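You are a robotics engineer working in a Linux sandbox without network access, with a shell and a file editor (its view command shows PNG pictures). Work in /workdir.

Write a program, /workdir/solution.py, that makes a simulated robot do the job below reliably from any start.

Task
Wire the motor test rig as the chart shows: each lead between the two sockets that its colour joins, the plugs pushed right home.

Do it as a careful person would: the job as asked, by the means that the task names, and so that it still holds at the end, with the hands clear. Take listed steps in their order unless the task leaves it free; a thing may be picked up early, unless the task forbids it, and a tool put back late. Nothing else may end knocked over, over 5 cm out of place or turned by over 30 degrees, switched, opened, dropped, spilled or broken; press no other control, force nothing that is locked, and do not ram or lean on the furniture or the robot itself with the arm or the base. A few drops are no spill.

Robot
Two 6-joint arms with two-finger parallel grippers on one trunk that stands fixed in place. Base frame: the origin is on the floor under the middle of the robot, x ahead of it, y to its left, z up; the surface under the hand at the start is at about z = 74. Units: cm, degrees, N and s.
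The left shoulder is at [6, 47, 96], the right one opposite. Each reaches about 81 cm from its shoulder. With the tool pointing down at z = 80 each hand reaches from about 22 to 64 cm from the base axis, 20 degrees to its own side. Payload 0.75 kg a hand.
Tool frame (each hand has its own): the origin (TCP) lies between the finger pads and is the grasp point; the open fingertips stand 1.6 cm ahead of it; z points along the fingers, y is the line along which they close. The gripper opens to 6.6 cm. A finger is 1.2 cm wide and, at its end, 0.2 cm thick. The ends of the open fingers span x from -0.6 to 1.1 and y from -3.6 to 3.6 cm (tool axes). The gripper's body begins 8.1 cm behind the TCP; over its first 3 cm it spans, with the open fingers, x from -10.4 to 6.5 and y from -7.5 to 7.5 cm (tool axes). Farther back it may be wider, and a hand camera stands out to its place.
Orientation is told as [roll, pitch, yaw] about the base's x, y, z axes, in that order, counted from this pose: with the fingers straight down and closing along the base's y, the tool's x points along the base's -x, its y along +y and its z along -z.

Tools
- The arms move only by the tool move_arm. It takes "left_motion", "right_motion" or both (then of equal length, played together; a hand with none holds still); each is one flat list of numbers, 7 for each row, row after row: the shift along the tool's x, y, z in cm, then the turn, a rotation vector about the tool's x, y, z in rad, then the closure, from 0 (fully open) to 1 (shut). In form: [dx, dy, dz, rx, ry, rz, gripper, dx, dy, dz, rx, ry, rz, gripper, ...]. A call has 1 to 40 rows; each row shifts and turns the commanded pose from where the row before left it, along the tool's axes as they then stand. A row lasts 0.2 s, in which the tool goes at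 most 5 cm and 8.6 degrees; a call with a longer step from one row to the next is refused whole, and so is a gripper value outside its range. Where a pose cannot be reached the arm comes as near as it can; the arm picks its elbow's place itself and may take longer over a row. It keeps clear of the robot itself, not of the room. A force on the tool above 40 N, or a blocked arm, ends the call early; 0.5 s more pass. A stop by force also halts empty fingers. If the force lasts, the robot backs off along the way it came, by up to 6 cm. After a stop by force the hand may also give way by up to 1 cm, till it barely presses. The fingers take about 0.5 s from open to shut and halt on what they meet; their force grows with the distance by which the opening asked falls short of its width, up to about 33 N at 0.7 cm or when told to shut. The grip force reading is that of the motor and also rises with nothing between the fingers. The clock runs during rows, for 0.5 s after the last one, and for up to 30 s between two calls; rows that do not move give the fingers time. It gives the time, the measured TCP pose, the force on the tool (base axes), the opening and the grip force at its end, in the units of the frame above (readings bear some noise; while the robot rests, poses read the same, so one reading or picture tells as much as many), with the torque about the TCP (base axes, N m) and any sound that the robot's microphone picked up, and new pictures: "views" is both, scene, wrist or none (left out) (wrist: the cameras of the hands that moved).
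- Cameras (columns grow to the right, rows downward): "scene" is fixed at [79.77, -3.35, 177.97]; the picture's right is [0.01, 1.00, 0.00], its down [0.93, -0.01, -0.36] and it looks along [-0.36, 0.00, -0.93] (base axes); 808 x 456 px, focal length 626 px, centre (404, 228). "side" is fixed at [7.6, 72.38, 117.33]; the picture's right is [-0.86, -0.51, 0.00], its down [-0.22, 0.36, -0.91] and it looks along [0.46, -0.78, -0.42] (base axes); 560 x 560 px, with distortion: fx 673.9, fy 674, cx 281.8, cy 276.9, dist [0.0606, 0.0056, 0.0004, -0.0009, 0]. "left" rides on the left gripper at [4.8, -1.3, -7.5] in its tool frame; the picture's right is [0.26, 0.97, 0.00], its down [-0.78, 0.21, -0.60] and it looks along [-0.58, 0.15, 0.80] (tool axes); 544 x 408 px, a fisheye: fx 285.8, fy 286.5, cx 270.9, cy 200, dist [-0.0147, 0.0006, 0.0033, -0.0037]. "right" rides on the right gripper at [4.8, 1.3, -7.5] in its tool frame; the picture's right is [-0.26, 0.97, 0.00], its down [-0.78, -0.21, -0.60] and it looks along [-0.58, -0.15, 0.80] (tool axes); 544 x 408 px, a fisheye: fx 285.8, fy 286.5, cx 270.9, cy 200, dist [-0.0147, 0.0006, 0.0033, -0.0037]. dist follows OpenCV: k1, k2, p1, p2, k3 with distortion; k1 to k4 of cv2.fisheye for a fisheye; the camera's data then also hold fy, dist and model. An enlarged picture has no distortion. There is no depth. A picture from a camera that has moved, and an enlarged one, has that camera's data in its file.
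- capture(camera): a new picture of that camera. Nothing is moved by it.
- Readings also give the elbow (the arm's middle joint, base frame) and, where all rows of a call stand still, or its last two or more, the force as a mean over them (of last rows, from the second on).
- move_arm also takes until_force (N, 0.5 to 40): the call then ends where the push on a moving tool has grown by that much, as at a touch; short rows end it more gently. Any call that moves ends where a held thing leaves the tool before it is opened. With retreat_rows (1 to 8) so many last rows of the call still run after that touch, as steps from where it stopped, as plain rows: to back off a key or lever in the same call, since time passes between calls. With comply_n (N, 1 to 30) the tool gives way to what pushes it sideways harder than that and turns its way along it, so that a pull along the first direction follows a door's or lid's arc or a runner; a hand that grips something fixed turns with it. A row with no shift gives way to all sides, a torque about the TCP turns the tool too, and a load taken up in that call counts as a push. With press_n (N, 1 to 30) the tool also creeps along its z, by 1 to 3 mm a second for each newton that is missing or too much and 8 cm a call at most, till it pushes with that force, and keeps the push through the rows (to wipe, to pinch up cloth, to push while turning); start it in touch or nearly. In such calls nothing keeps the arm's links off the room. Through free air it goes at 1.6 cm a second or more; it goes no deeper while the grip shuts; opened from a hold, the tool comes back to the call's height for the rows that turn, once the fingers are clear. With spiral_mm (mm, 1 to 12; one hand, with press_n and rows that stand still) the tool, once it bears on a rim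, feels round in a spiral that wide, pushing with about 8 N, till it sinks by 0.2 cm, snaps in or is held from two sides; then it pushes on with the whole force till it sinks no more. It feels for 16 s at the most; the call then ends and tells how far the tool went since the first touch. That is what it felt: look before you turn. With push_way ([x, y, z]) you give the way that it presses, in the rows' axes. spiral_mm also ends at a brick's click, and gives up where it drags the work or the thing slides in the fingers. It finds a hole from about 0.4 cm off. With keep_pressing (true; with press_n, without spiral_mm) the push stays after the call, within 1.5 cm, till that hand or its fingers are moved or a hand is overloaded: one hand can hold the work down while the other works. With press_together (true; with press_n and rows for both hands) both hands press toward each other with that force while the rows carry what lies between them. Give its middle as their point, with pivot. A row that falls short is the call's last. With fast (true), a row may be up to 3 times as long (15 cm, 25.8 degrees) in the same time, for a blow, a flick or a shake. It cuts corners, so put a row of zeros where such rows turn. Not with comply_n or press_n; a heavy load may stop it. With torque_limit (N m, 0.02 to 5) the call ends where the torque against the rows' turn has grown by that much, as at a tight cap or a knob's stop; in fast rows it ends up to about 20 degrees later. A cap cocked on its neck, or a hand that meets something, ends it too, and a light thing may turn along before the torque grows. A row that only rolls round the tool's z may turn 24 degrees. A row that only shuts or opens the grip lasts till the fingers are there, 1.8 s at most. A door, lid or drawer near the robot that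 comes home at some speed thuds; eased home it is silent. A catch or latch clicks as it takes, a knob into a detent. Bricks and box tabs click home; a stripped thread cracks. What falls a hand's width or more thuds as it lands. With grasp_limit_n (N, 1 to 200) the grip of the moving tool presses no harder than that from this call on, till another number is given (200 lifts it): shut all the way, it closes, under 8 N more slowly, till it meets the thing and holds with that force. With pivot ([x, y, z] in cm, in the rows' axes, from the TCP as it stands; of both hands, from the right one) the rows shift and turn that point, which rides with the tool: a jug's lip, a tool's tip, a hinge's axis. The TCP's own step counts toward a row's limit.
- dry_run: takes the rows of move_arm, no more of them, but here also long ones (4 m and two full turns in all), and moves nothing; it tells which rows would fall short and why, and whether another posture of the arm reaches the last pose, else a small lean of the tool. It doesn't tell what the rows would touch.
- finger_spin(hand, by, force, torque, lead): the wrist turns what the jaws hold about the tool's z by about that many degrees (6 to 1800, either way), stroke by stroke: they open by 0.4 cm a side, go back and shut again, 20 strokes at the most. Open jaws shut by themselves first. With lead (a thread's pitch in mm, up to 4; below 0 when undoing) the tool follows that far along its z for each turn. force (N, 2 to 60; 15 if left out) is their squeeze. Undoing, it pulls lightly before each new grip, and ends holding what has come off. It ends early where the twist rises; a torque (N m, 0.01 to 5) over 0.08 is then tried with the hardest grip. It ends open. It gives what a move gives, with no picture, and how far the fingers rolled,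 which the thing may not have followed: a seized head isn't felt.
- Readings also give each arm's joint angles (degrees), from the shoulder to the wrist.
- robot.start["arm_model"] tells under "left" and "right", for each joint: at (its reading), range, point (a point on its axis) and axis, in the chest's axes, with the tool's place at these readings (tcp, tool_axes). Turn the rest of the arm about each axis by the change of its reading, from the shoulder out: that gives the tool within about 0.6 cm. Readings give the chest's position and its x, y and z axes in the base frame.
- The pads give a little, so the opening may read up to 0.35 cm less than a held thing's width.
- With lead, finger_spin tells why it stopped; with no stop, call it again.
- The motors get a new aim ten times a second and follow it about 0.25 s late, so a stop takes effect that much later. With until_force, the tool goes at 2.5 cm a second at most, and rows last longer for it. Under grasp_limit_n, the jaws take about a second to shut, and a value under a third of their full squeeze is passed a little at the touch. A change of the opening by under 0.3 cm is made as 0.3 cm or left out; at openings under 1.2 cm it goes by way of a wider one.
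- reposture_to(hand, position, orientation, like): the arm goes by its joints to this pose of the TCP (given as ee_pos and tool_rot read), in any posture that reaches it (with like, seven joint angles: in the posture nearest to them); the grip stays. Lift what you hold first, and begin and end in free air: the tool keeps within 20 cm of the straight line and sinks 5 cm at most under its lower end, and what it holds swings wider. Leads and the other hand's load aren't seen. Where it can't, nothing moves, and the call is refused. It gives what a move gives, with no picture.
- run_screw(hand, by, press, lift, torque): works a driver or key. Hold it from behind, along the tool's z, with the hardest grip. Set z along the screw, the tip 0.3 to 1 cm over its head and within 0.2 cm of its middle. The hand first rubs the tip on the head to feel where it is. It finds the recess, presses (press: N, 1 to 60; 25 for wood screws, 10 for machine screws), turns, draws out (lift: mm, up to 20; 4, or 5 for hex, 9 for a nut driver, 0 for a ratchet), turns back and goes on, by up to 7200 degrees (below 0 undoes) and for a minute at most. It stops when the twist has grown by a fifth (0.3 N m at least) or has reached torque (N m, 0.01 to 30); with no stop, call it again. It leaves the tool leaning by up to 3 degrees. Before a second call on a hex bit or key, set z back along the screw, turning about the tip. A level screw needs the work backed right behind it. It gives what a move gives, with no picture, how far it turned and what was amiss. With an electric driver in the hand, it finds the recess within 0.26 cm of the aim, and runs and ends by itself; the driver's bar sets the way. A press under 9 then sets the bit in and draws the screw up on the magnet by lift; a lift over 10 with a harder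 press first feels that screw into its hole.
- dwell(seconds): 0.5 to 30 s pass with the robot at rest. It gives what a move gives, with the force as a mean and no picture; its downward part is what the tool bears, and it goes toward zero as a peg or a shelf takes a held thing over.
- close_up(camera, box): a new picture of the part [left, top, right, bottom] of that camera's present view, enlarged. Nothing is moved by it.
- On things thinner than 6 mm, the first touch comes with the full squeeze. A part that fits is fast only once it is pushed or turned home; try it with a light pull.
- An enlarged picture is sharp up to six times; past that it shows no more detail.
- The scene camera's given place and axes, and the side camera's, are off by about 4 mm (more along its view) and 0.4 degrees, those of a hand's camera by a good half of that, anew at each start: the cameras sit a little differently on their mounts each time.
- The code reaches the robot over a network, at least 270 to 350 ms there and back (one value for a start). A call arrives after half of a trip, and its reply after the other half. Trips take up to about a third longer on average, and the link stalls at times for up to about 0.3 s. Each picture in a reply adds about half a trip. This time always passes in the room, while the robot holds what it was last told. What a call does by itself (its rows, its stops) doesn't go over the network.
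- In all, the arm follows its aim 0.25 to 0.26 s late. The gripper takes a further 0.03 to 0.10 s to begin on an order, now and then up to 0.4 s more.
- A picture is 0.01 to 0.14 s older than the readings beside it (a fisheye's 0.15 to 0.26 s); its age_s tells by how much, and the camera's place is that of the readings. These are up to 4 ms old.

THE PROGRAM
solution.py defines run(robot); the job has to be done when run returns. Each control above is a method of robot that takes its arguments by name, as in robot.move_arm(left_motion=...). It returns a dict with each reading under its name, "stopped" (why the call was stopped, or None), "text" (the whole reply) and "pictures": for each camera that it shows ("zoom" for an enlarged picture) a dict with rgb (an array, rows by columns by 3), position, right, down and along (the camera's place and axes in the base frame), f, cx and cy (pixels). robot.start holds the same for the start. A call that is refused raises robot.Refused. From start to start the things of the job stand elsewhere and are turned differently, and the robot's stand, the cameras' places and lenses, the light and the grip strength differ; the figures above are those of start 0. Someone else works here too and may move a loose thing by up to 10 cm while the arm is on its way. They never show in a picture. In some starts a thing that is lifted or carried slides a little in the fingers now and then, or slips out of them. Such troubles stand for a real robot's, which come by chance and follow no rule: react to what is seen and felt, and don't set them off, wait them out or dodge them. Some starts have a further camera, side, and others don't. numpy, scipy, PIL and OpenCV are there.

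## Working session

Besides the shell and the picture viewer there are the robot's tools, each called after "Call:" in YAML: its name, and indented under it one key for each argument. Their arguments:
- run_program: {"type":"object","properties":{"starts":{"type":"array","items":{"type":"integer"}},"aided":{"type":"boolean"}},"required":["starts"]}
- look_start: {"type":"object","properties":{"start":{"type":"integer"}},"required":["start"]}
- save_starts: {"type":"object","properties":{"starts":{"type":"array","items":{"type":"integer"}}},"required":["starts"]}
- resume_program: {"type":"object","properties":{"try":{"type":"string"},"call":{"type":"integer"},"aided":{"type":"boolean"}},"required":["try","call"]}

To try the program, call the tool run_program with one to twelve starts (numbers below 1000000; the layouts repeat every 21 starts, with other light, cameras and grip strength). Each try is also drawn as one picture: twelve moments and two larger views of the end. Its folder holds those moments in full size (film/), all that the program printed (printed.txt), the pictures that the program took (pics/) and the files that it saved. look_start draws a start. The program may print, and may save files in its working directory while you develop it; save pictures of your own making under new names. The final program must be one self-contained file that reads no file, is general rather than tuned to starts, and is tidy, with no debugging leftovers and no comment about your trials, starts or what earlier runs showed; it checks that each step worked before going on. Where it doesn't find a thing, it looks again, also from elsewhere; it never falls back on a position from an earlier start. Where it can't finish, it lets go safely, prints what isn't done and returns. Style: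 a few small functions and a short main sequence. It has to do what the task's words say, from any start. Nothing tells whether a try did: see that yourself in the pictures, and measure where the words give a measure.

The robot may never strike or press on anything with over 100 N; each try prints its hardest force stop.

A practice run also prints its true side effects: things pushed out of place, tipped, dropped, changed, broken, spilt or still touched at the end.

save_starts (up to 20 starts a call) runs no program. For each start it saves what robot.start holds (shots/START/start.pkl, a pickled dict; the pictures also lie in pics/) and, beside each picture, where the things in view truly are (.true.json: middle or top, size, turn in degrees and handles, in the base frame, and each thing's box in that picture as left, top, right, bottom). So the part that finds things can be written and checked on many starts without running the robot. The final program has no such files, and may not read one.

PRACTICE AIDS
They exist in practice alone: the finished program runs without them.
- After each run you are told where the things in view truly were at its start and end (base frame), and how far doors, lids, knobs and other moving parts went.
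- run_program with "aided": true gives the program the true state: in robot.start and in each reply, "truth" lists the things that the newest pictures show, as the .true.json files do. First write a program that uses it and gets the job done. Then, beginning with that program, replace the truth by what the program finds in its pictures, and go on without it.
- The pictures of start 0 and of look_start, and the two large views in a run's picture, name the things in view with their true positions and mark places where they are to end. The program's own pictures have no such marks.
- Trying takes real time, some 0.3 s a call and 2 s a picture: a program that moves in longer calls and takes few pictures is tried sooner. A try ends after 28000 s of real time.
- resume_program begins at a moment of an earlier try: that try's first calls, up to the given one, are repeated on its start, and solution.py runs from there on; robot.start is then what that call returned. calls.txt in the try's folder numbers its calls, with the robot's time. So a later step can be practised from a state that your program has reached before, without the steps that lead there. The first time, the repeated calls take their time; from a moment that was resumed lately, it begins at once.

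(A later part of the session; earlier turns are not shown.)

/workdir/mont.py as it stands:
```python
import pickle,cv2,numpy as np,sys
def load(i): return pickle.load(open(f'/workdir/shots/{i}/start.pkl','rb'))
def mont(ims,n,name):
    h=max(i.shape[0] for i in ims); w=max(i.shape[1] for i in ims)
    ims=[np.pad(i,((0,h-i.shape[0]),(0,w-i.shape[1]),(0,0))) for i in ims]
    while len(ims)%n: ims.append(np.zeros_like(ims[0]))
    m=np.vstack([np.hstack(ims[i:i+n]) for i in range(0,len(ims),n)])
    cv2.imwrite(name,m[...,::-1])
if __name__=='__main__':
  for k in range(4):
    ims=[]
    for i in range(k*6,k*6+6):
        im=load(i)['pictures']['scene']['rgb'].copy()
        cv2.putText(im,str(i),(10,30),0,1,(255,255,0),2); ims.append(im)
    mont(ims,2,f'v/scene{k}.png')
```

View /workdir/v/scene0.png

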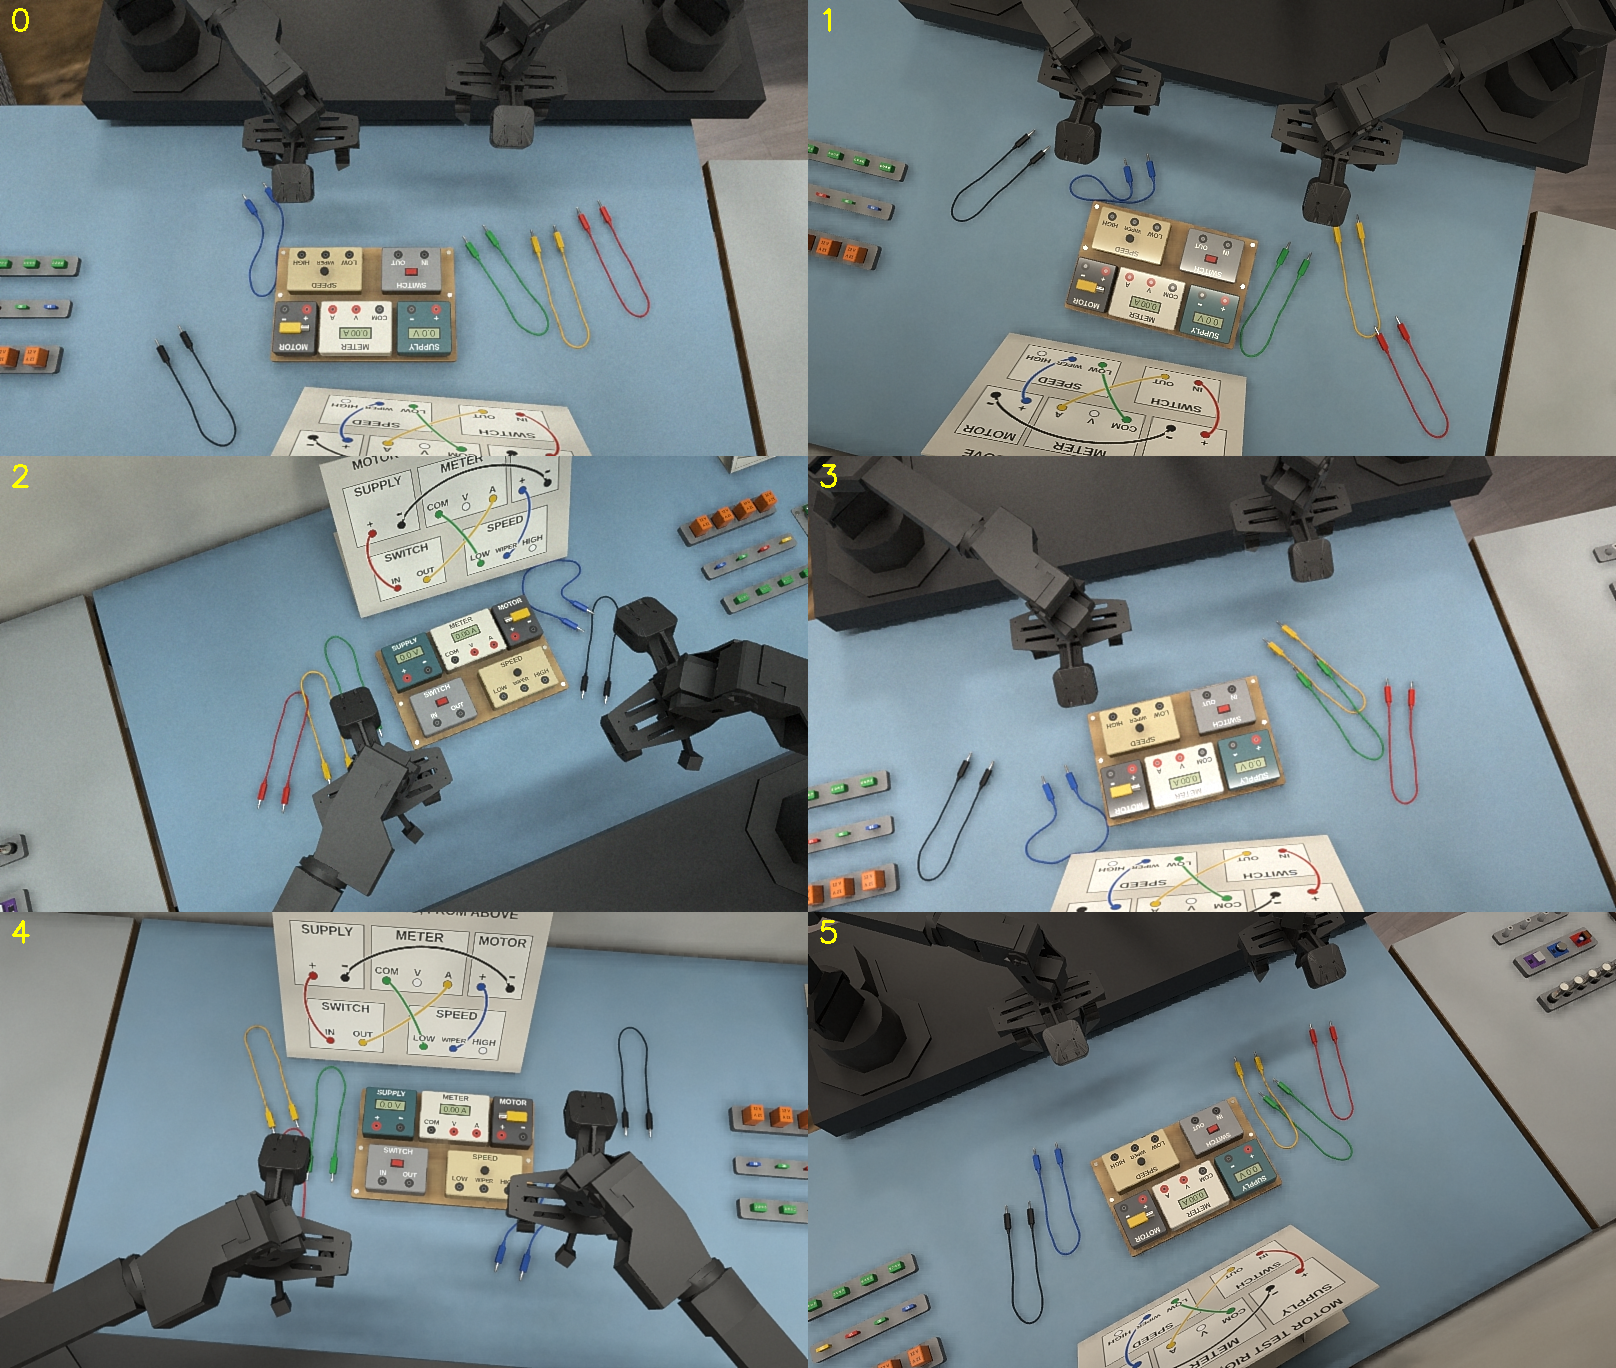

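View /workdir/v/scene1.png

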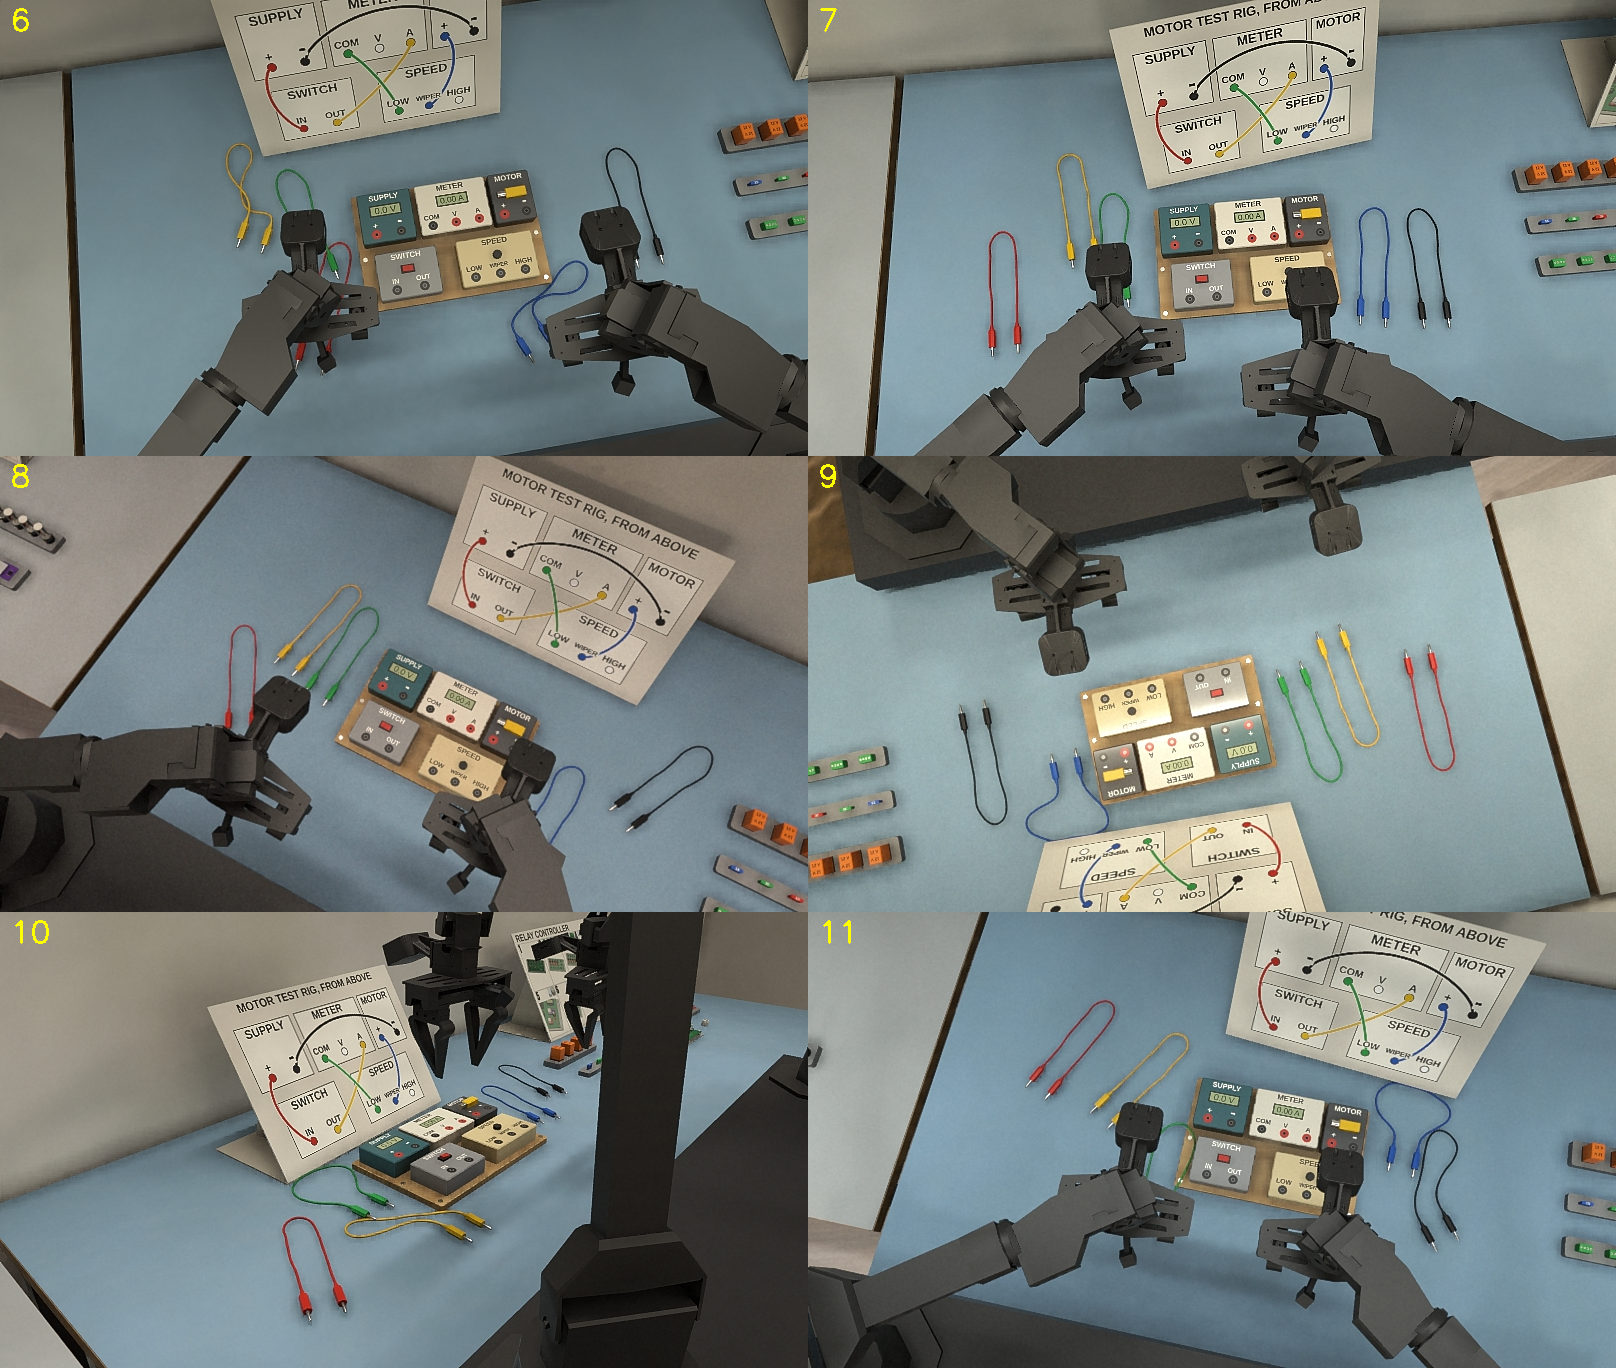

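View /workdir/v/scene2.png

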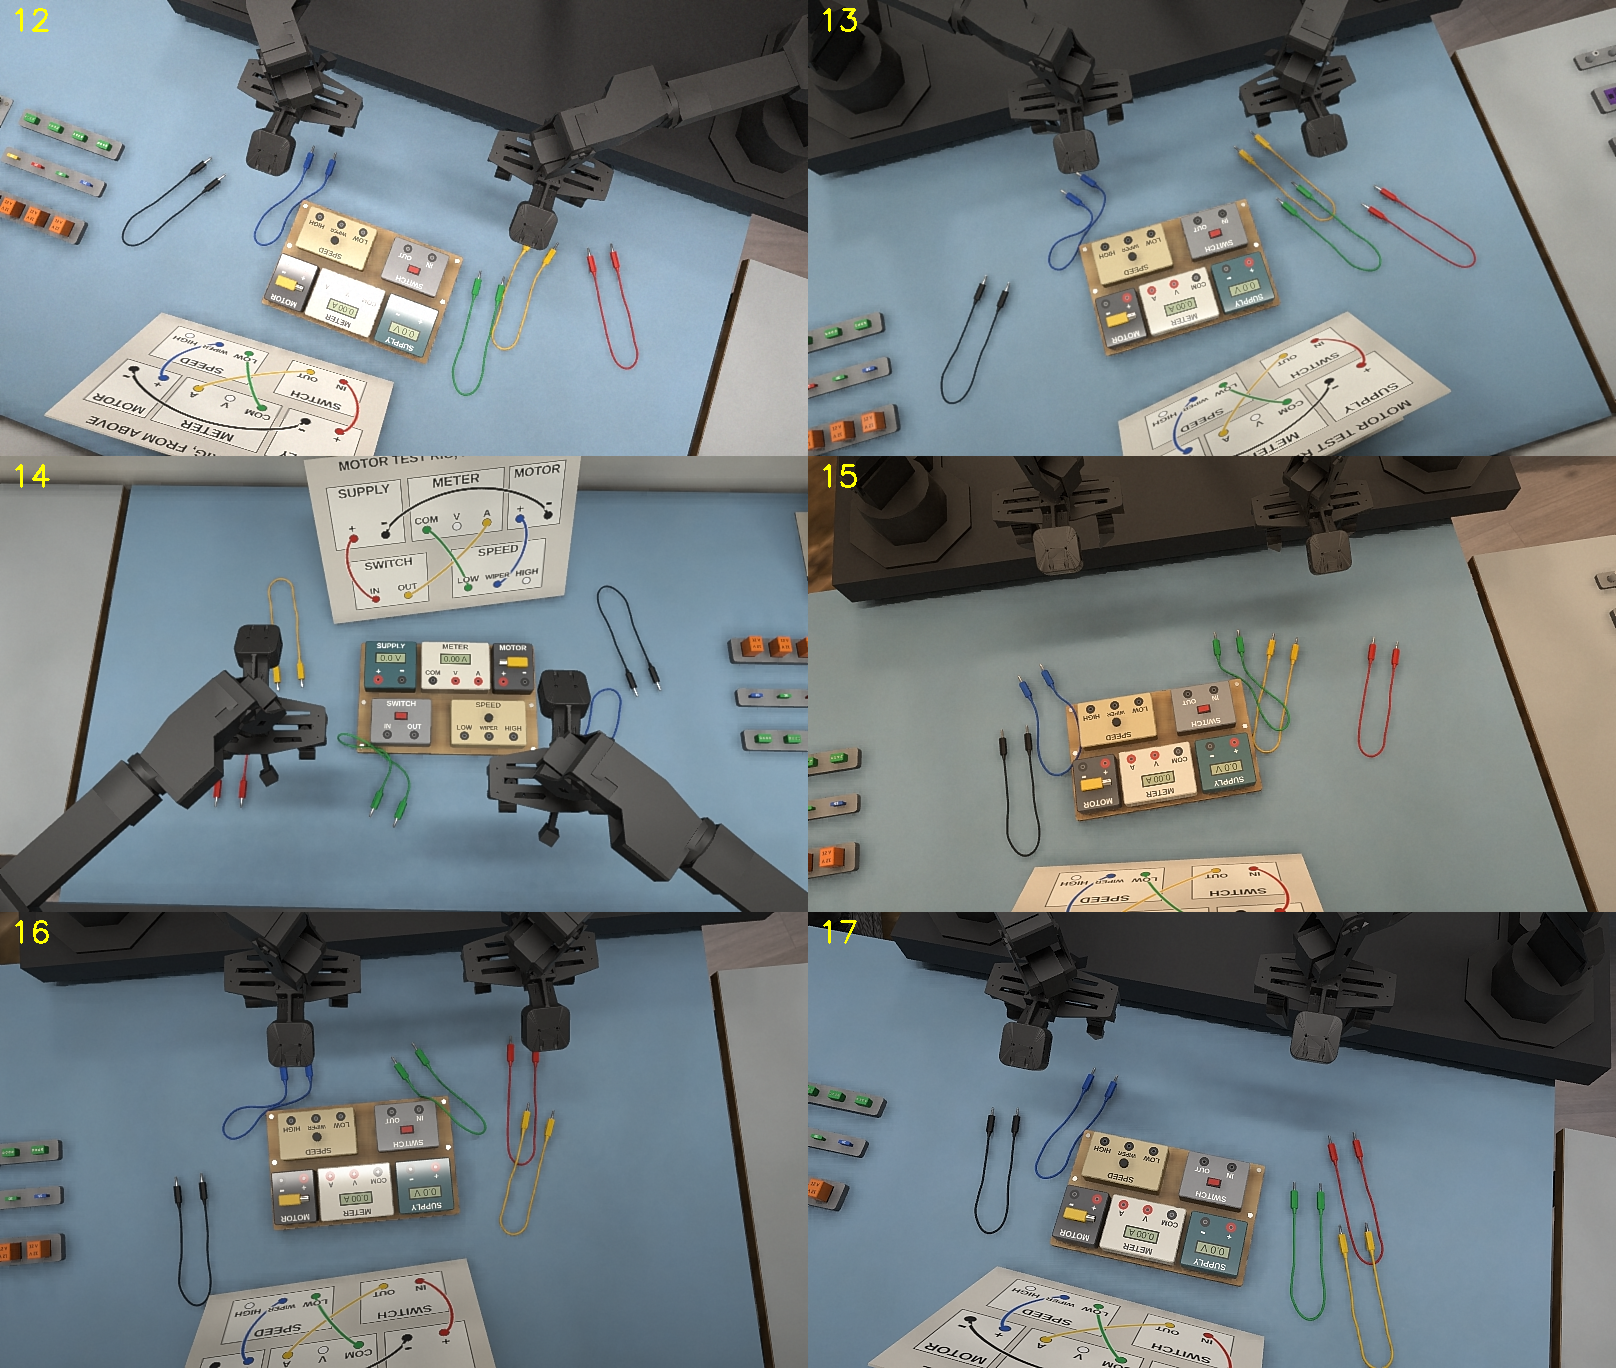

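View /workdir/v/scene3.png

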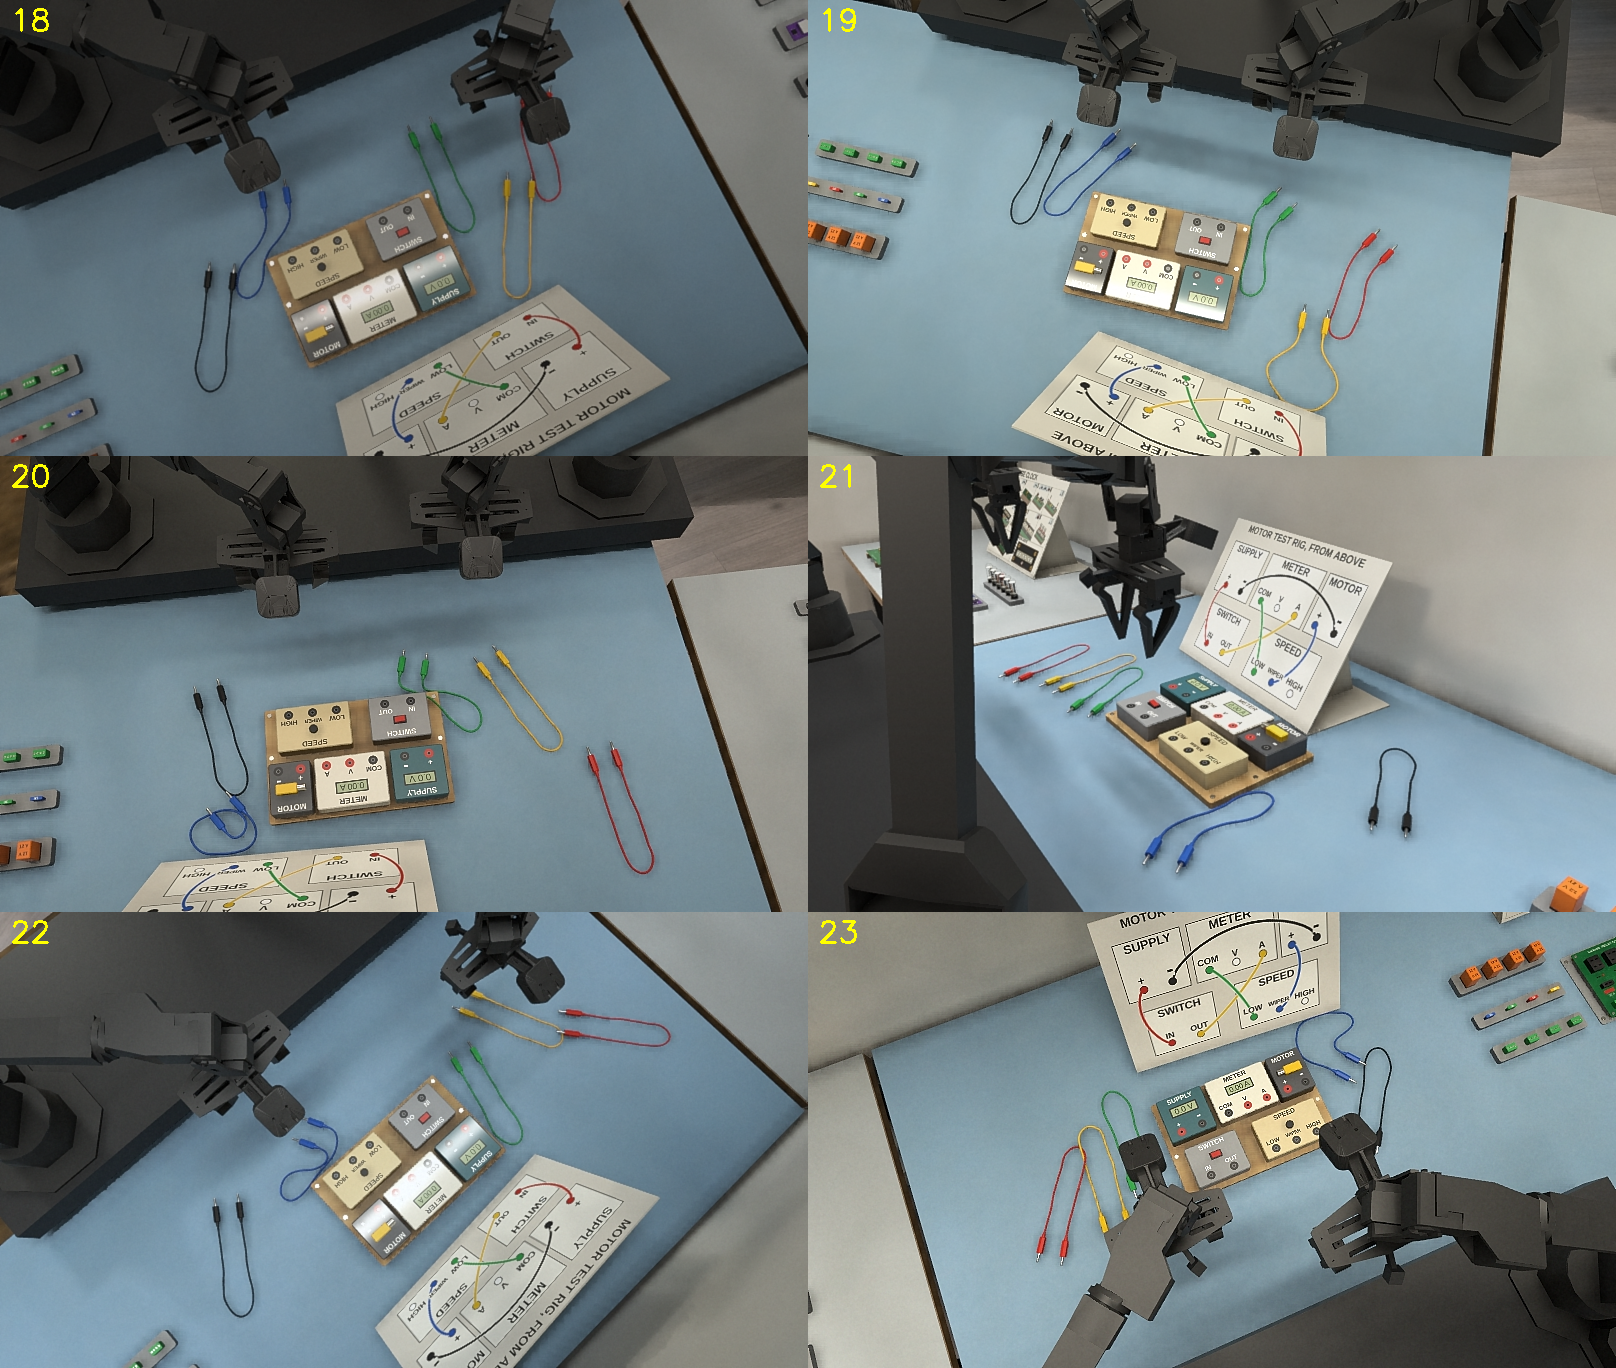

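```bash
cd /workdir; cat > stats.py <<'E'
import json,glob,numpy as np
from mont import *
for i in range(23):
    s=load(i)
    th={}
    for f in glob.glob(f'shots/{i}/pics/*.true.json'):
        for t in json.load(open(f))['things']:
            th[(t['name'],tuple(t['centre']))]=t
    print(i,'scene',s['pictures']['scene']['position'],round(s['pictures']['scene']['f']),s['pictures']['scene']['rgb'].shape[:2],'chest',s['chest position'], 'L',s['left_ee_pos'],'R',s['right_ee_pos'])
    o=''
    for (n,c),t in sorted(th.items()):
        if 'plug' in n: o+=f" {n[:3]}({c[0]:.0f},{c[1]:.0f},{c[2]:.1f},{t['yaw']:.0f}{'' if t['tilt']==90 else ' t%d'%t['tilt']})"
        elif 'lead' not in n: o+=f" [{n} {c} {t.get('yaw')}]"
    print('   ',o)
E
python3 stats.py; python3 -c "
from mont import *
for i in range(0,40,3):
    s=load(i); print(i,[(c,p['rgb'].shape[:2],round(p['f']),p.get('model')) for c,p in s['pictures'].items()])
"
```

```text
0 scene [ 79.77  -3.35 177.97] 626 (456, 808) chest [-0.01, 0.02, 96.01] L [33.8, 10.05, 102.67] R [37.95, -17.22, 97.14]
     bla(58,-40,74.6,-56) bla(60,-43,74.6,-56) blu(32,-28,74.6,-55) blu(34,-31,74.6,-55) gre(40,12,74.6,-59) gre(42,8,74.6,-59) red(36,32,74.6,-71) red(37,28,74.6,-71) [wiring chart (77.0, 0.8, 87.3) -94.0] yel(40,24,74.6,-78) yel(41,20,74.6,-78)
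1 scene [ 57.67   4.42 185.12] 626 (456, 808) chest [-0.0, 0.01, 95.99] L [32.42, 14.04, 104.57] R [32.08, -14.76, 102.3]
     bla(34,-36,74.6,-123) bla(37,-32,74.6,-123) blu(34,-12,74.6,-63) blu(36,-16,74.6,-63) gre(44,15,74.6,-104) gre(44,19,74.6,-104) red(51,38,74.6,-51) red(54,35,74.6,-51) yel(36,27,74.6,-67) yel(37,23,74.6,-67)
2 scene [ 26.67  12.02 176.31] 576 (456, 808) chest [-0.02, 0.0, 96.01] L [33.02, 12.3, 103.06] R [30.09, -18.59, 109.6]
     bla(39,-31,74.6,-125) bla(42,-28,74.6,-125) blu(53,-31,74.6,-54) blu(56,-35,74.6,-54) gre(49,10,74.6,-92) gre(49,14,74.6,-91) red(43,29,74.6,-119) red(45,33,74.6,-122) yel(44,17,74.6,-94) yel(44,21,74.6,-93)
3 scene [ 73.91  -5.94 181.  ] 626 (456, 808) chest [0.0, 0.02, 95.99] L [32.29, 14.23, 101.93] R [38.76, -15.27, 97.02]
     bla(46,-42,74.6,-124) bla(49,-39,74.6,-124) blu(52,-25,74.6,-77) blu(53,-29,74.6,-77) gre(43,22,74.6,-67) gre(44,18,74.6,-68) red(50,32,74.6,-104) red(52,36,74.6,-111) [wiring chart (77.6, -7.8, 87.3) -99.0] yel(35,18,74.6,-56) yel(38,15,74.6,-56)
4 scene [ 20.52  -4.7  178.  ] 626 (456, 808) chest [-0.0, -0.02, 96.0] L [27.63, 8.34, 105.4] R [34.98, -22.8, 105.84]
     bla(59,-41,74.6,-89) bla(60,-46,74.6,-89) blu(33,-24,74.6,-105) blu(34,-20,74.6,-105) gre(47,9,74.6,-90) gre(47,13,74.6,-90) red(35,13,74.6,-90) red(35,17,74.6,-90) yel(54,20,74.6,-66) yel(56,16,74.6,-66)
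5 scene [ 81.01 -14.33 174.32] 559 (456, 808) chest [0.02, 0.0, 96.01] L [36.46, 20.28, 101.48] R [32.09, -14.63, 101.35]
     bla(46,-38,74.6,-104) bla(47,-34,74.6,-104) blu(37,-29,74.6,-100) blu(38,-25,74.6,-100) gre(44,20,74.6,-71) gre(46,16,74.6,-71) red(37,31,74.6,-107) red(38,35,74.6,-107) yel(37,14,74.6,-101) yel(38,18,74.6,-101)
6 scene [ 29.22   6.43 176.09] 626 (456, 808) chest [0.01, -0.0, 96.0] L [38.83, 15.16, 97.1] R [31.39, -16.09, 105.8]
     bla(45,-35,74.6,-89) bla(45,-39,74.6,-89) blu(32,-14,74.6,-68) blu(34,-18,74.6,-68) gre(50,19,74.6,-78) gre(51,15,74.6,-78) red(36,18,74.6,-112) red(38,22,74.6,-112) yel(57,25,74.6,-114) yel(59,29,74.6,-114)
7 scene [ 22.43   3.07 178.25] 626 (456, 808) chest [-0.02, 0.01, 96.0] L [32.88, 12.97, 100.44] R [27.54, -8.52, 105.17]
     bla(39,-38,74.6,-94) bla(39,-33,74.6,-94) blu(40,-27,74.6,-101) blu(41,-23,74.6,-101) gre(47,20,74.6,-85) gre(47,16,74.6,-85) red(41,38,74.6,-87) red(42,34,74.6,-87) yel(55,25,74.6,-83) yel(56,21,74.6,-83)
8 scene [ 21.2   -8.93 178.97] 626 (456, 808) chest [-0.01, 0.02, 96.0] L [26.07, 12.51, 107.25] R [32.49, -13.71, 102.06]
     bla(53,-36,74.6,-119) bla(55,-33,74.6,-119) blu(39,-24,74.6,-97) blu(39,-20,74.6,-97) gre(49,20,74.6,-92) gre(50,24,74.6,-92) red(37,33,74.6,-59) red(39,30,74.6,-59) yel(52,28,74.6,-100) yel(52,32,74.6,-100)
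9 scene [ 56.59  -9.4  182.56] 626 (456, 808) chest [0.01, 0.02, 96.0] L [27.74, 7.9, 106.3] R [34.43, -23.49, 102.4]
     bla(42,-51,74.6,-90) bla(42,-47,74.6,-90) blu(54,-37,74.6,-90) blu(54,-33,74.6,-90) gre(48,8,74.6,-82) gre(48,4,74.6,-82) red(50,26,74.6,-91) red(50,30,74.6,-91) yel(43,16,74.6,-84) yel(43,12,74.6,-84)
10 scene [ -3.81  78.28 125.03] 598 (456, 808) chest [-0.0, 0.02, 96.01] L [38.12, 23.43, 100.08] R [34.55, -6.94, 96.97]
     bla(53,-33,74.6,-113) bla(54,-29,74.6,-113) blu(48,-21,74.6,-108) blu(49,-17,74.6,-108) gre(50,29,74.6,-87) gre(51,24,74.6,-87) red(39,43,74.6,-119) red(41,47,74.6,-119) [wiring chart (76.2, 10.2, 87.3) -87.0] yel(36,19,74.6,-94) yel(37,23,74.6,-94)
11 scene [ 2.5980e+01 -8.0000e-02  1.7829e+02] 626 (456, 808) chest [-0.02, -0.0, 96.0] L [33.1, 12.11, 101.41] R [33.24, -11.66, 99.15]
     bla(42,-33,74.6,-53) bla(45,-36,74.6,-53) blu(54,-29,74.6,-94) blu(55,-25,74.6,-94) gre(35,11,74.6,-92) gre(35,15,74.6,-92) red(55,35,74.6,-114) red(56,39,74.6,-114) yel(52,22,74.6,-121) yel(54,26,74.6,-121)
12 scene [6.0700e+01 4.0000e-02 1.8315e+02] 626 (456, 808) chest [-0.01, -0.0, 96.01] L [33.64, 10.42, 100.86] R [35.6, -21.76, 102.57]
     bla(43,-45,74.6,-119) bla(45,-42,74.6,-119) blu(34,-23,74.6,-88) blu(35,-27,74.6,-88) gre(46,13,74.6,-85) gre(46,9,74.6,-85) red(33,30,74.6,-60) red(35,27,74.6,-60) yel(35,15,74.6,-104) yel(36,19,74.6,-104)
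13 scene [ 74.37  -6.27 180.31] 626 (456, 808) chest [0.0, 0.02, 95.99] L [38.38, 16.34, 97.08] R [33.16, -11.93, 100.55]
     bla(45,-38,74.6,-124) bla(47,-34,74.6,-124) blu(30,-16,74.6,-51) blu(33,-19,74.6,-51) gre(44,20,74.6,-59 t88) gre(46,17,74.6,-59) red(48,35,74.6,-52) red(51,31,74.6,-52) [wiring chart (78.7, 1.3, 87.3) -82.0] yel(32,16,74.6,-60) yel(34,12,74.6,-60)
14 scene [ 21.65   0.91 178.38] 626 (456, 808) chest [0.0, 0.0, 96.01] L [37.56, 18.19, 101.52] R [32.05, -14.83, 104.5]
     bla(55,-37,74.6,-74) bla(56,-41,74.6,-74) blu(36,-29,74.6,-110) blu(37,-25,74.6,-110) gre(32,3,74.6,-112) gre(34,7,74.6,-112) red(35,29,74.6,-90) red(35,33,74.6,-90) yel(55,25,74.6,-81) yel(56,20,74.6,-81)
15 scene [ 78.3   -6.45 176.27] 626 (456, 808) chest [-0.0, 0.01, 96.02] L [32.2, 14.39, 100.64] R [30.9, -17.12, 105.63]
     bla(47,-32,74.6,-89) bla(47,-36,74.6,-89) blu(36,-28,74.6,-69) blu(38,-32,74.6,-69) gre(35,2,74.6,-93) gre(35,6,74.6,-93) red(41,29,74.6,-112) red(42,33,74.6,-112) yel(37,12,74.6,-112) yel(38,16,74.6,-112)
16 scene [ 59.32  -3.13 177.5 ] 626 (456, 808) chest [-0.01, 0.0, 96.0] L [32.92, 12.78, 100.22] R [32.43, -13.8, 101.13]
     bla(54,-36,74.6,-87) bla(54,-41,74.6,-87) blu(35,-18,74.6,-87) blu(35,-22,74.6,-87) gre(35,1,74.6,-61) gre(37,-2,74.6,-61) red(36,16,74.6,-97) red(36,20,74.6,-97) yel(47,18,74.6,-107 t88) yel(49,22,74.6,-110)
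17 scene [ 75.17   8.07 172.56] 626 (456, 808) chest [0.03, -0.01, 96.01] L [33.09, 12.19, 104.77] R [37.46, -18.42, 100.04]
     bla(43,-32,74.6,-79) bla(44,-36,74.6,-79) blu(33,-22,74.6,-98) blu(34,-18,74.6,-98) gre(46,20,74.6,-80) gre(46,16,74.6,-80) red(36,24,74.6,-69) red(37,20,74.6,-69) [wiring chart (77.0, -6.5, 87.3) -92.0] yel(50,28,74.6,-72 t89) yel(52,24,74.6,-72)
18 scene [ 62.2   -8.88 180.43] 626 (456, 808) chest [0.01, 0.0, 96.0] L [37.96, 17.32, 97.09] R [31.33, -16.27, 105.99]
     bla(41,-35,74.6,-118) bla(43,-31,74.6,-118) blu(32,-22,74.6,-103) blu(33,-18,74.6,-103) gre(33,6,74.6,-91) gre(33,11,74.6,-91) red(33,28,74.6,-125) red(36,31,74.6,-125) yel(47,18,74.6,-117) yel(49,22,74.6,-117)
19 scene [ 71.52   9.58 176.99] 570 (456, 808) chest [-0.0, 0.01, 96.0] L [33.06, 12.27, 104.92] R [32.93, -12.64, 99.17]
     bla(32,-32,74.6,-93) bla(33,-28,74.6,-100) blu(31,-20,74.6,-120) blu(33,-16,74.6,-123) gre(36,13,74.6,-123) gre(38,16,74.6,-123) red(40,32,74.6,-122) red(42,36,74.6,-122) yel(57,23,74.6,-91) yel(57,27,74.6,-91)
20 scene [ 81.16  -1.   177.49] 626 (456, 808) chest [-0.0, -0.02, 95.99] L [32.67, 13.33, 104.34] R [33.49, -10.9, 101.56]
     bla(37,-28,74.6,-77) bla(38,-32,74.6,-77) blu(57,-26,74.6,-52) blu(60,-29,74.6,-54) gre(36,5,74.6,-106) gre(37,9,74.6,-106) red(57,38,74.6,-84) red(58,34,74.6,-84) yel(37,22,74.6,-64) yel(39,19,74.6,-64)
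21 scene [  3.17 -77.78 125.38] 600 (456, 808) chest [0.01, -0.01, 95.99] L [32.58, 13.65, 104.99] R [38.28, -16.46, 97.11]
     bla(58,-40,74.6,-56) bla(60,-43,74.6,-56) blu(32,-28,74.6,-55) blu(34,-31,74.6,-55) gre(40,12,74.6,-59) gre(42,8,74.6,-59) red(36,32,74.6,-71) red(37,28,74.6,-71) [wiring chart (77.0, 0.8, 87.3) -94.0] yel(40,24,74.6,-78) yel(41,20,74.6,-78)
22 scene [ 62.39 -16.61 182.61] 601 (456, 808) chest [0.0, -0.0, 96.01] L [40.17, 19.61, 99.45] R [31.78, -15.44, 103.22]
     bla(34,-36,74.6,-123) bla(37,-32,74.6,-123) blu(34,-12,74.6,-63) blu(36,-16,74.6,-63) gre(44,15,74.6,-104) gre(44,19,74.6,-104) red(51,38,74.6,-51) red(54,35,74.6,-51) yel(36,27,74.6,-67) yel(37,23,74.6,-67)
0 [('scene', (456, 808), 626, None), ('right', (408, 544), 286, 'fisheye'), ('left', (408, 544), 286, 'fisheye'), ('side', (560, 560), 674, 'radial')]
3 [('scene', (456, 808), 626, None), ('right', (408, 544), 286, 'fisheye'), ('left', (408, 544), 286, 'fisheye'), ('side', (560, 560), 624, 'radial')]
6 [('scene', (456, 808), 626, None), ('right', (408, 544), 286, 'fisheye'), ('left', (408, 544), 286, 'fisheye'), ('side', (560, 560), 600, 'radial')]
9 [('scene', (456, 808), 626, None), ('right', (408, 544), 286, 'fisheye'), ('left', (408, 544), 286, 'fisheye'), ('side', (560, 560), 605, 'radial')]
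12 [('scene', (456, 808), 626, None), ('right', (408, 544), 286, 'fisheye'), ('left', (408, 544), 286, 'fisheye'), ('side', (560, 560), 626, 'radial')]
15 [('scene', (456, 808), 626, None), ('right', (408, 544), 286, 'fisheye'), ('left', (408, 544), 286, 'fisheye'), ('side', (560, 560), 602, 'radial')]
18 [('scene', (456, 808), 626, None), ('right', (408, 544), 286, 'fisheye'), ('left', (408, 544), 286, 'fisheye'), ('side', (560, 560), 683, 'radial')]
21 [('scene', (456, 808), 600, None), ('right', (408, 544), 286, 'fisheye'), ('left', (408, 544), 286, 'fisheye'), ('side', (560, 560), 615, 'radial')]
24 [('scene', (456, 808), 626, None), ('right', (408, 544), 286, 'fisheye'), ('left', (408, 544), 286, 'fisheye'), ('side', (560, 560), 651, 'radial')]
27 [('scene', (456, 808), 554, None), ('right', (408, 544), 286, 'fisheye'), ('left', (408, 544), 286, 'fisheye'), ('side', (560, 560), 618, 'radial')]
30 [('scene', (456, 808), 510, None), ('right', (408, 544), 286, 'fisheye'), ('left', (408, 544), 286, 'fisheye'), ('side', (560, 560), 642, 'radial')]
33 [('scene', (456, 808), 626, None), ('right', (408, 544), 286, 'fisheye'), ('left', (408, 544), 286, 'fisheye'), ('side', (560, 560), 654, 'radial')]
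36 [('scene', (456, 808), 626, None), ('right', (408, 544), 286, 'fisheye'), ('left', (408, 544), 286, 'fisheye'), ('side', (560, 560), 600, 'radial')]
39 [('scene', (456, 808), 626, None), ('right', (408, 544), 286, 'fisheye'), ('left', (408, 544), 286, 'fisheye'), ('side', (560, 560), 680, 'radial')]
```

```bash
cd /workdir; python3 -c "
from mont import *
ims=[]
for i in range(6):
    s=load(i)
    ims+= [s['pictures']['left']['rgb'],s['pictures']['right']['rgb']]
mont(ims,3,'v/hand0.png')
"
```

```text
(no output)
```

View /workdir/v/hand0.png

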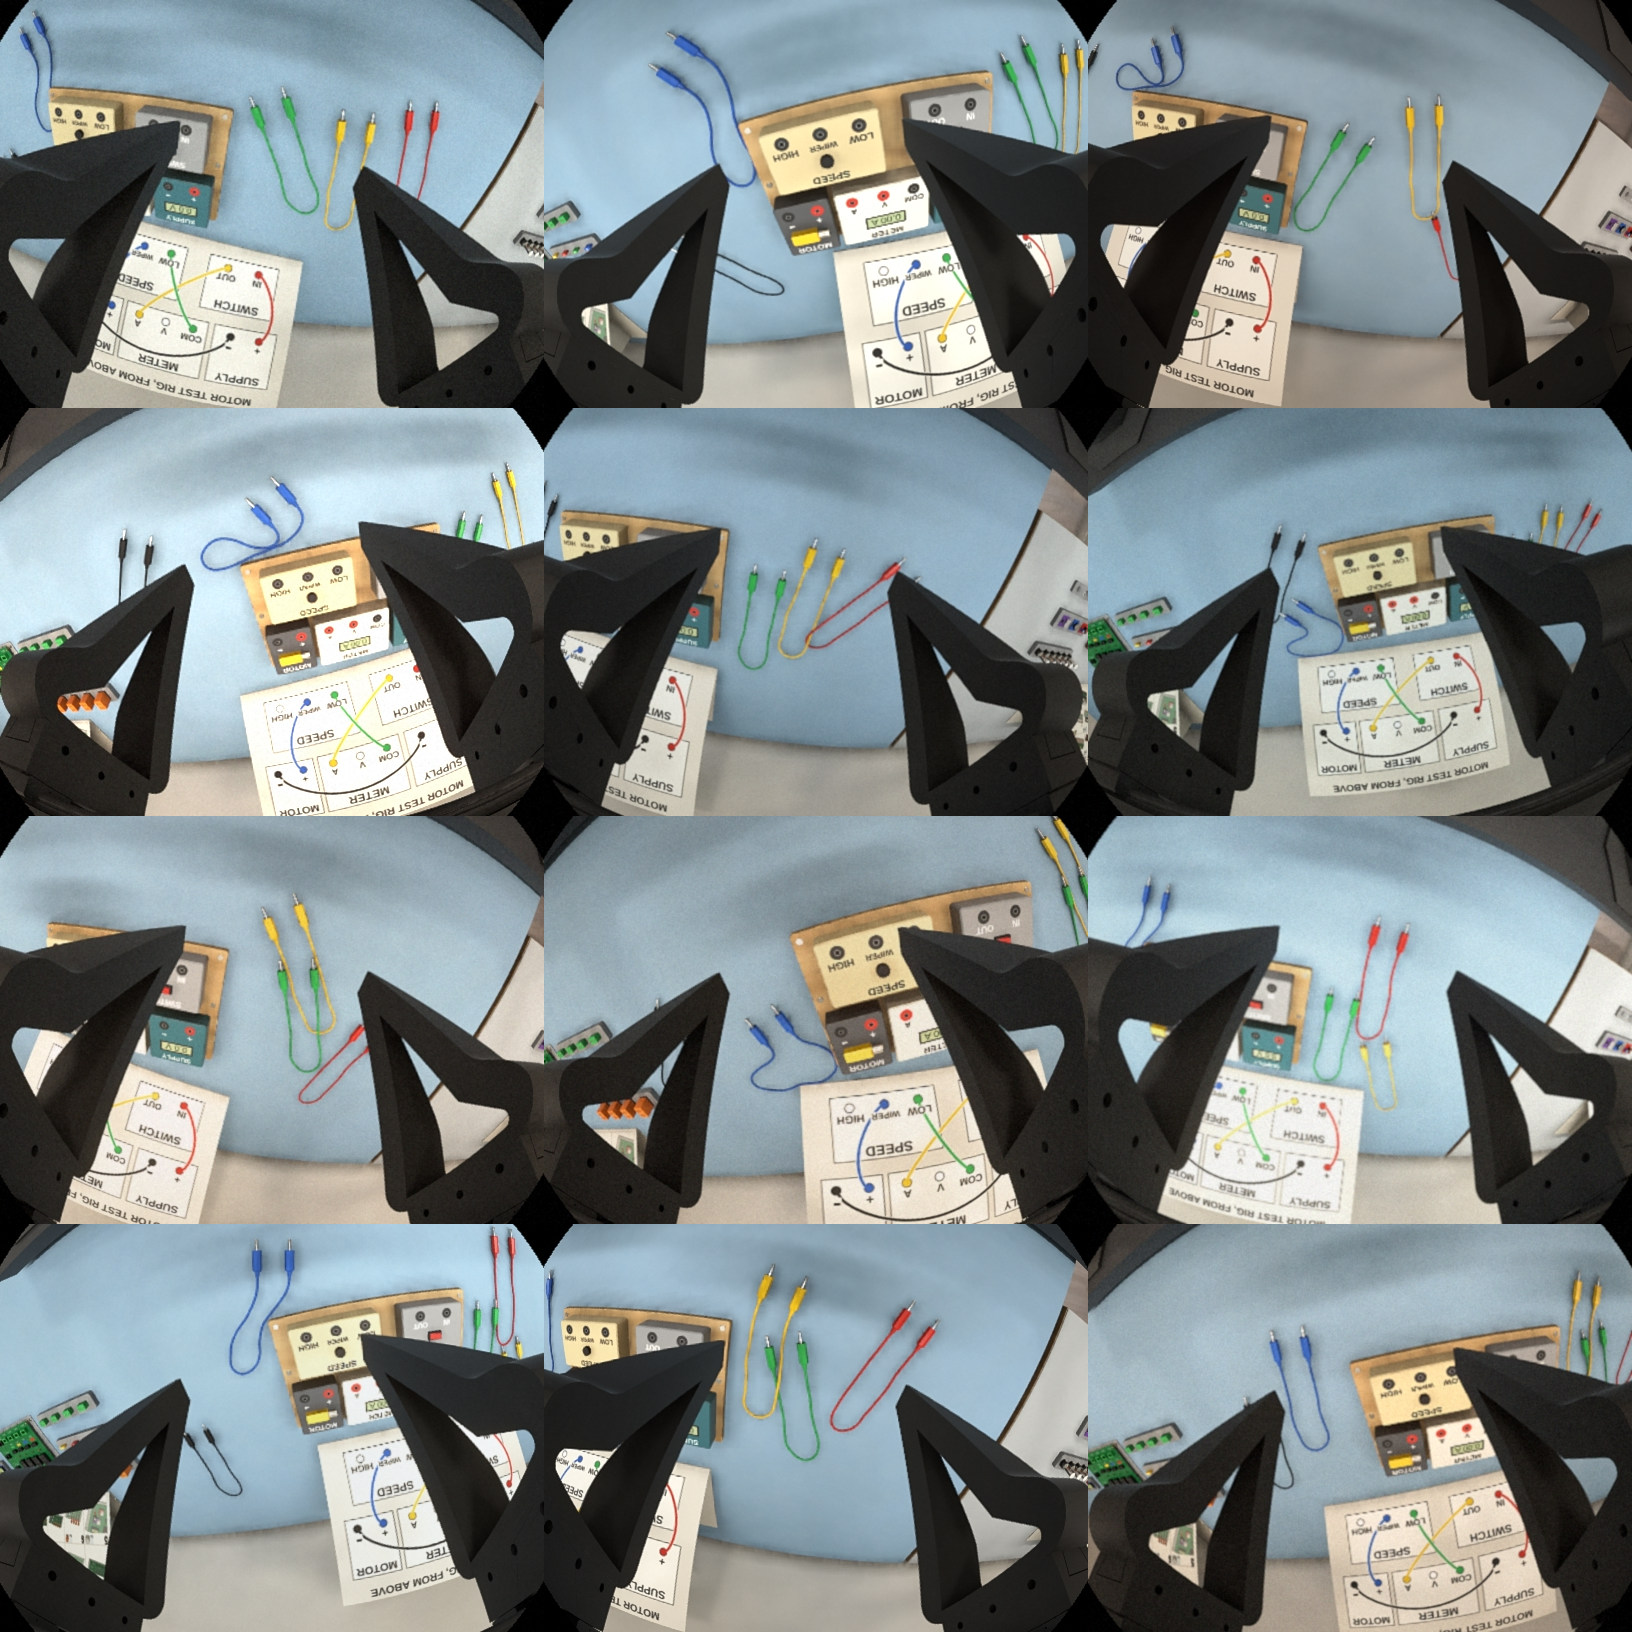

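```bash
cd /workdir; cat > devlib.py <<'E'
import numpy as np, pickle, time
from scipy.spatial.transform import Rotation as Rot
R0=np.diag([-1.,1,-1])
def rpy(a): return Rot.from_euler('xyz',a,degrees=True).as_matrix()@R0
def torpy(R): return Rot.from_matrix(R@R0).as_euler('xyz',degrees=True)
def lean(az,tilt):
    "tool z leaning by tilt toward azimuth az; camera on the side opposite to az"
    return Rot.from_euler('ZY',[az,-tilt],degrees=True).as_matrix()@R0
class D:
    def __init__(s,robot):
        s.r=robot; s.last=robot.start; s.log=[('start',None,robot.start)]
        s.cmd={h:(np.array(s.last[h+'_ee_pos']),rpy(s.last[h+'_tool_rot'])) for h in('left','right')}
        s.g={'left':0,'right':0}
    def call(s,name,**k):
        t=time.time(); r=getattr(s.r,name)(**k); s.log.append((name,k,r,{h:s.cmd[h] for h in s.cmd}))
        if 'left_ee_pos' in r: s.last=r
        return r
    def rows(s,h,p,R,g,step=3.,n=None):
        p0,Ra=s.cmd[h]; rv=Rot.from_matrix(Ra.T@R).as_rotvec()
        n=n or int(max(1,np.ceil(np.linalg.norm(p-p0)/step),np.ceil(np.linalg.norm(rv)/0.13)))
        out=[]
        for i in range(n):
            Ri=Ra@Rot.from_rotvec(rv*i/n).as_matrix()
            out+=[*(Ri.T@(p-p0)/n),*(rv/n),g]
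        return [float(v) for v in out]
    def go(s,h,p=None,R=None,g=None,step=3.,hold=0,**k):
        p=s.cmd[h][0] if p is None else np.array(p,float); R=s.cmd[h][1] if R is None else R
        if g is not None: s.g[h]=g
        rows=s.rows(h,p,R,s.g[h],step)+[0,0,0,0,0,0,s.g[h]]*hold
        s.cmd[h]=(p,R)
        r=s.call('move_arm',**{h+'_motion':rows},**k)
        e=np.array(r[h+'_ee_pos'])-p; er=np.degrees(Rot.from_matrix(rpy(r[h+'_tool_rot'])@R.T).as_rotvec())
        print(len(s.log)-1,h,'t',r['t'],'to',p.round(2),'err',e.round(2),er.round(1),'F',r[h+'_wrist_force'],'w',r[h+'_gripper_width'],r[h+'_grip_force'],'q',r[h+'_joint angles'],r['stopped'])
        return r
    def save(s): pickle.dump(s.log,open('log.pkl','wb'))
E
cat > e1.py <<'E'
def run(robot):
    d=D(robot)
    r=d.go('left',[36,30,95],lean(0,0)); print(r['text']); print(r.keys())
    d.go('right',[36,-35,95],lean(0,0))
    r=d.call('capture',camera='scene'); print(r['text'],r.keys())
    r=d.call('close_up',camera='scene',box=[260,230,470,375]); print(r['text'],{k:(v.shape if k=='rgb' else v) for k,v in r['pictures']['zoom'].items()})
    d.call('close_up',camera='scene',box=[260,240,370,370])
    d.call('close_up',camera='scene',box=[360,240,470,370])
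    d.call('close_up',camera='scene',box=[450,210,580,290])
    d.call('close_up',camera='side',box=[190,200,420,340])
    d.call('close_up',camera='side',box=[210,410,310,500])
    d.go('left',[38,25,88],lean(30,0))
    d.call('capture',camera='side')
    d.go('left',[38,22,88],lean(-60,0),g=0.83)
    d.call('capture',camera='side')
    d.go('left',[40,10,90],lean(-45,20),g=0,views='wrist')
    d.go('left',[46,4,86],lean(-45,45),g=0,views='wrist')
    d.call('capture',camera='side')
    d.go('left',g=0.83,hold=3,views='wrist')
    r=d.call('close_up',camera='left',box=[170,40,370,240]); print(r['text'],{k:(v.shape if k=='rgb' else v) for k,v in r['pictures']['zoom'].items()})
    d.go('left',g=1,hold=3,views='wrist')
    for dz in (-.1,-.1,-.1,-.1,.1,.1,.1,.1,.1,.1):
        d.go('left',d.cmd['left'][0]+[0,0,dz],g=0)
    for dz in (-.1,-.1,-.1,-.1,-.1,-.1,.1,.1,.1,.1,.1,.1):
        d.go('left',d.cmd['left'][0]+[dz,dz,0],g=0)
    print(d.call('dry_run',left_motion=[0,0,15,0,0,0,0])['text'])
    d.save()
E
cat devlib.py e1.py > solution.py
```

```text
(no output)
```

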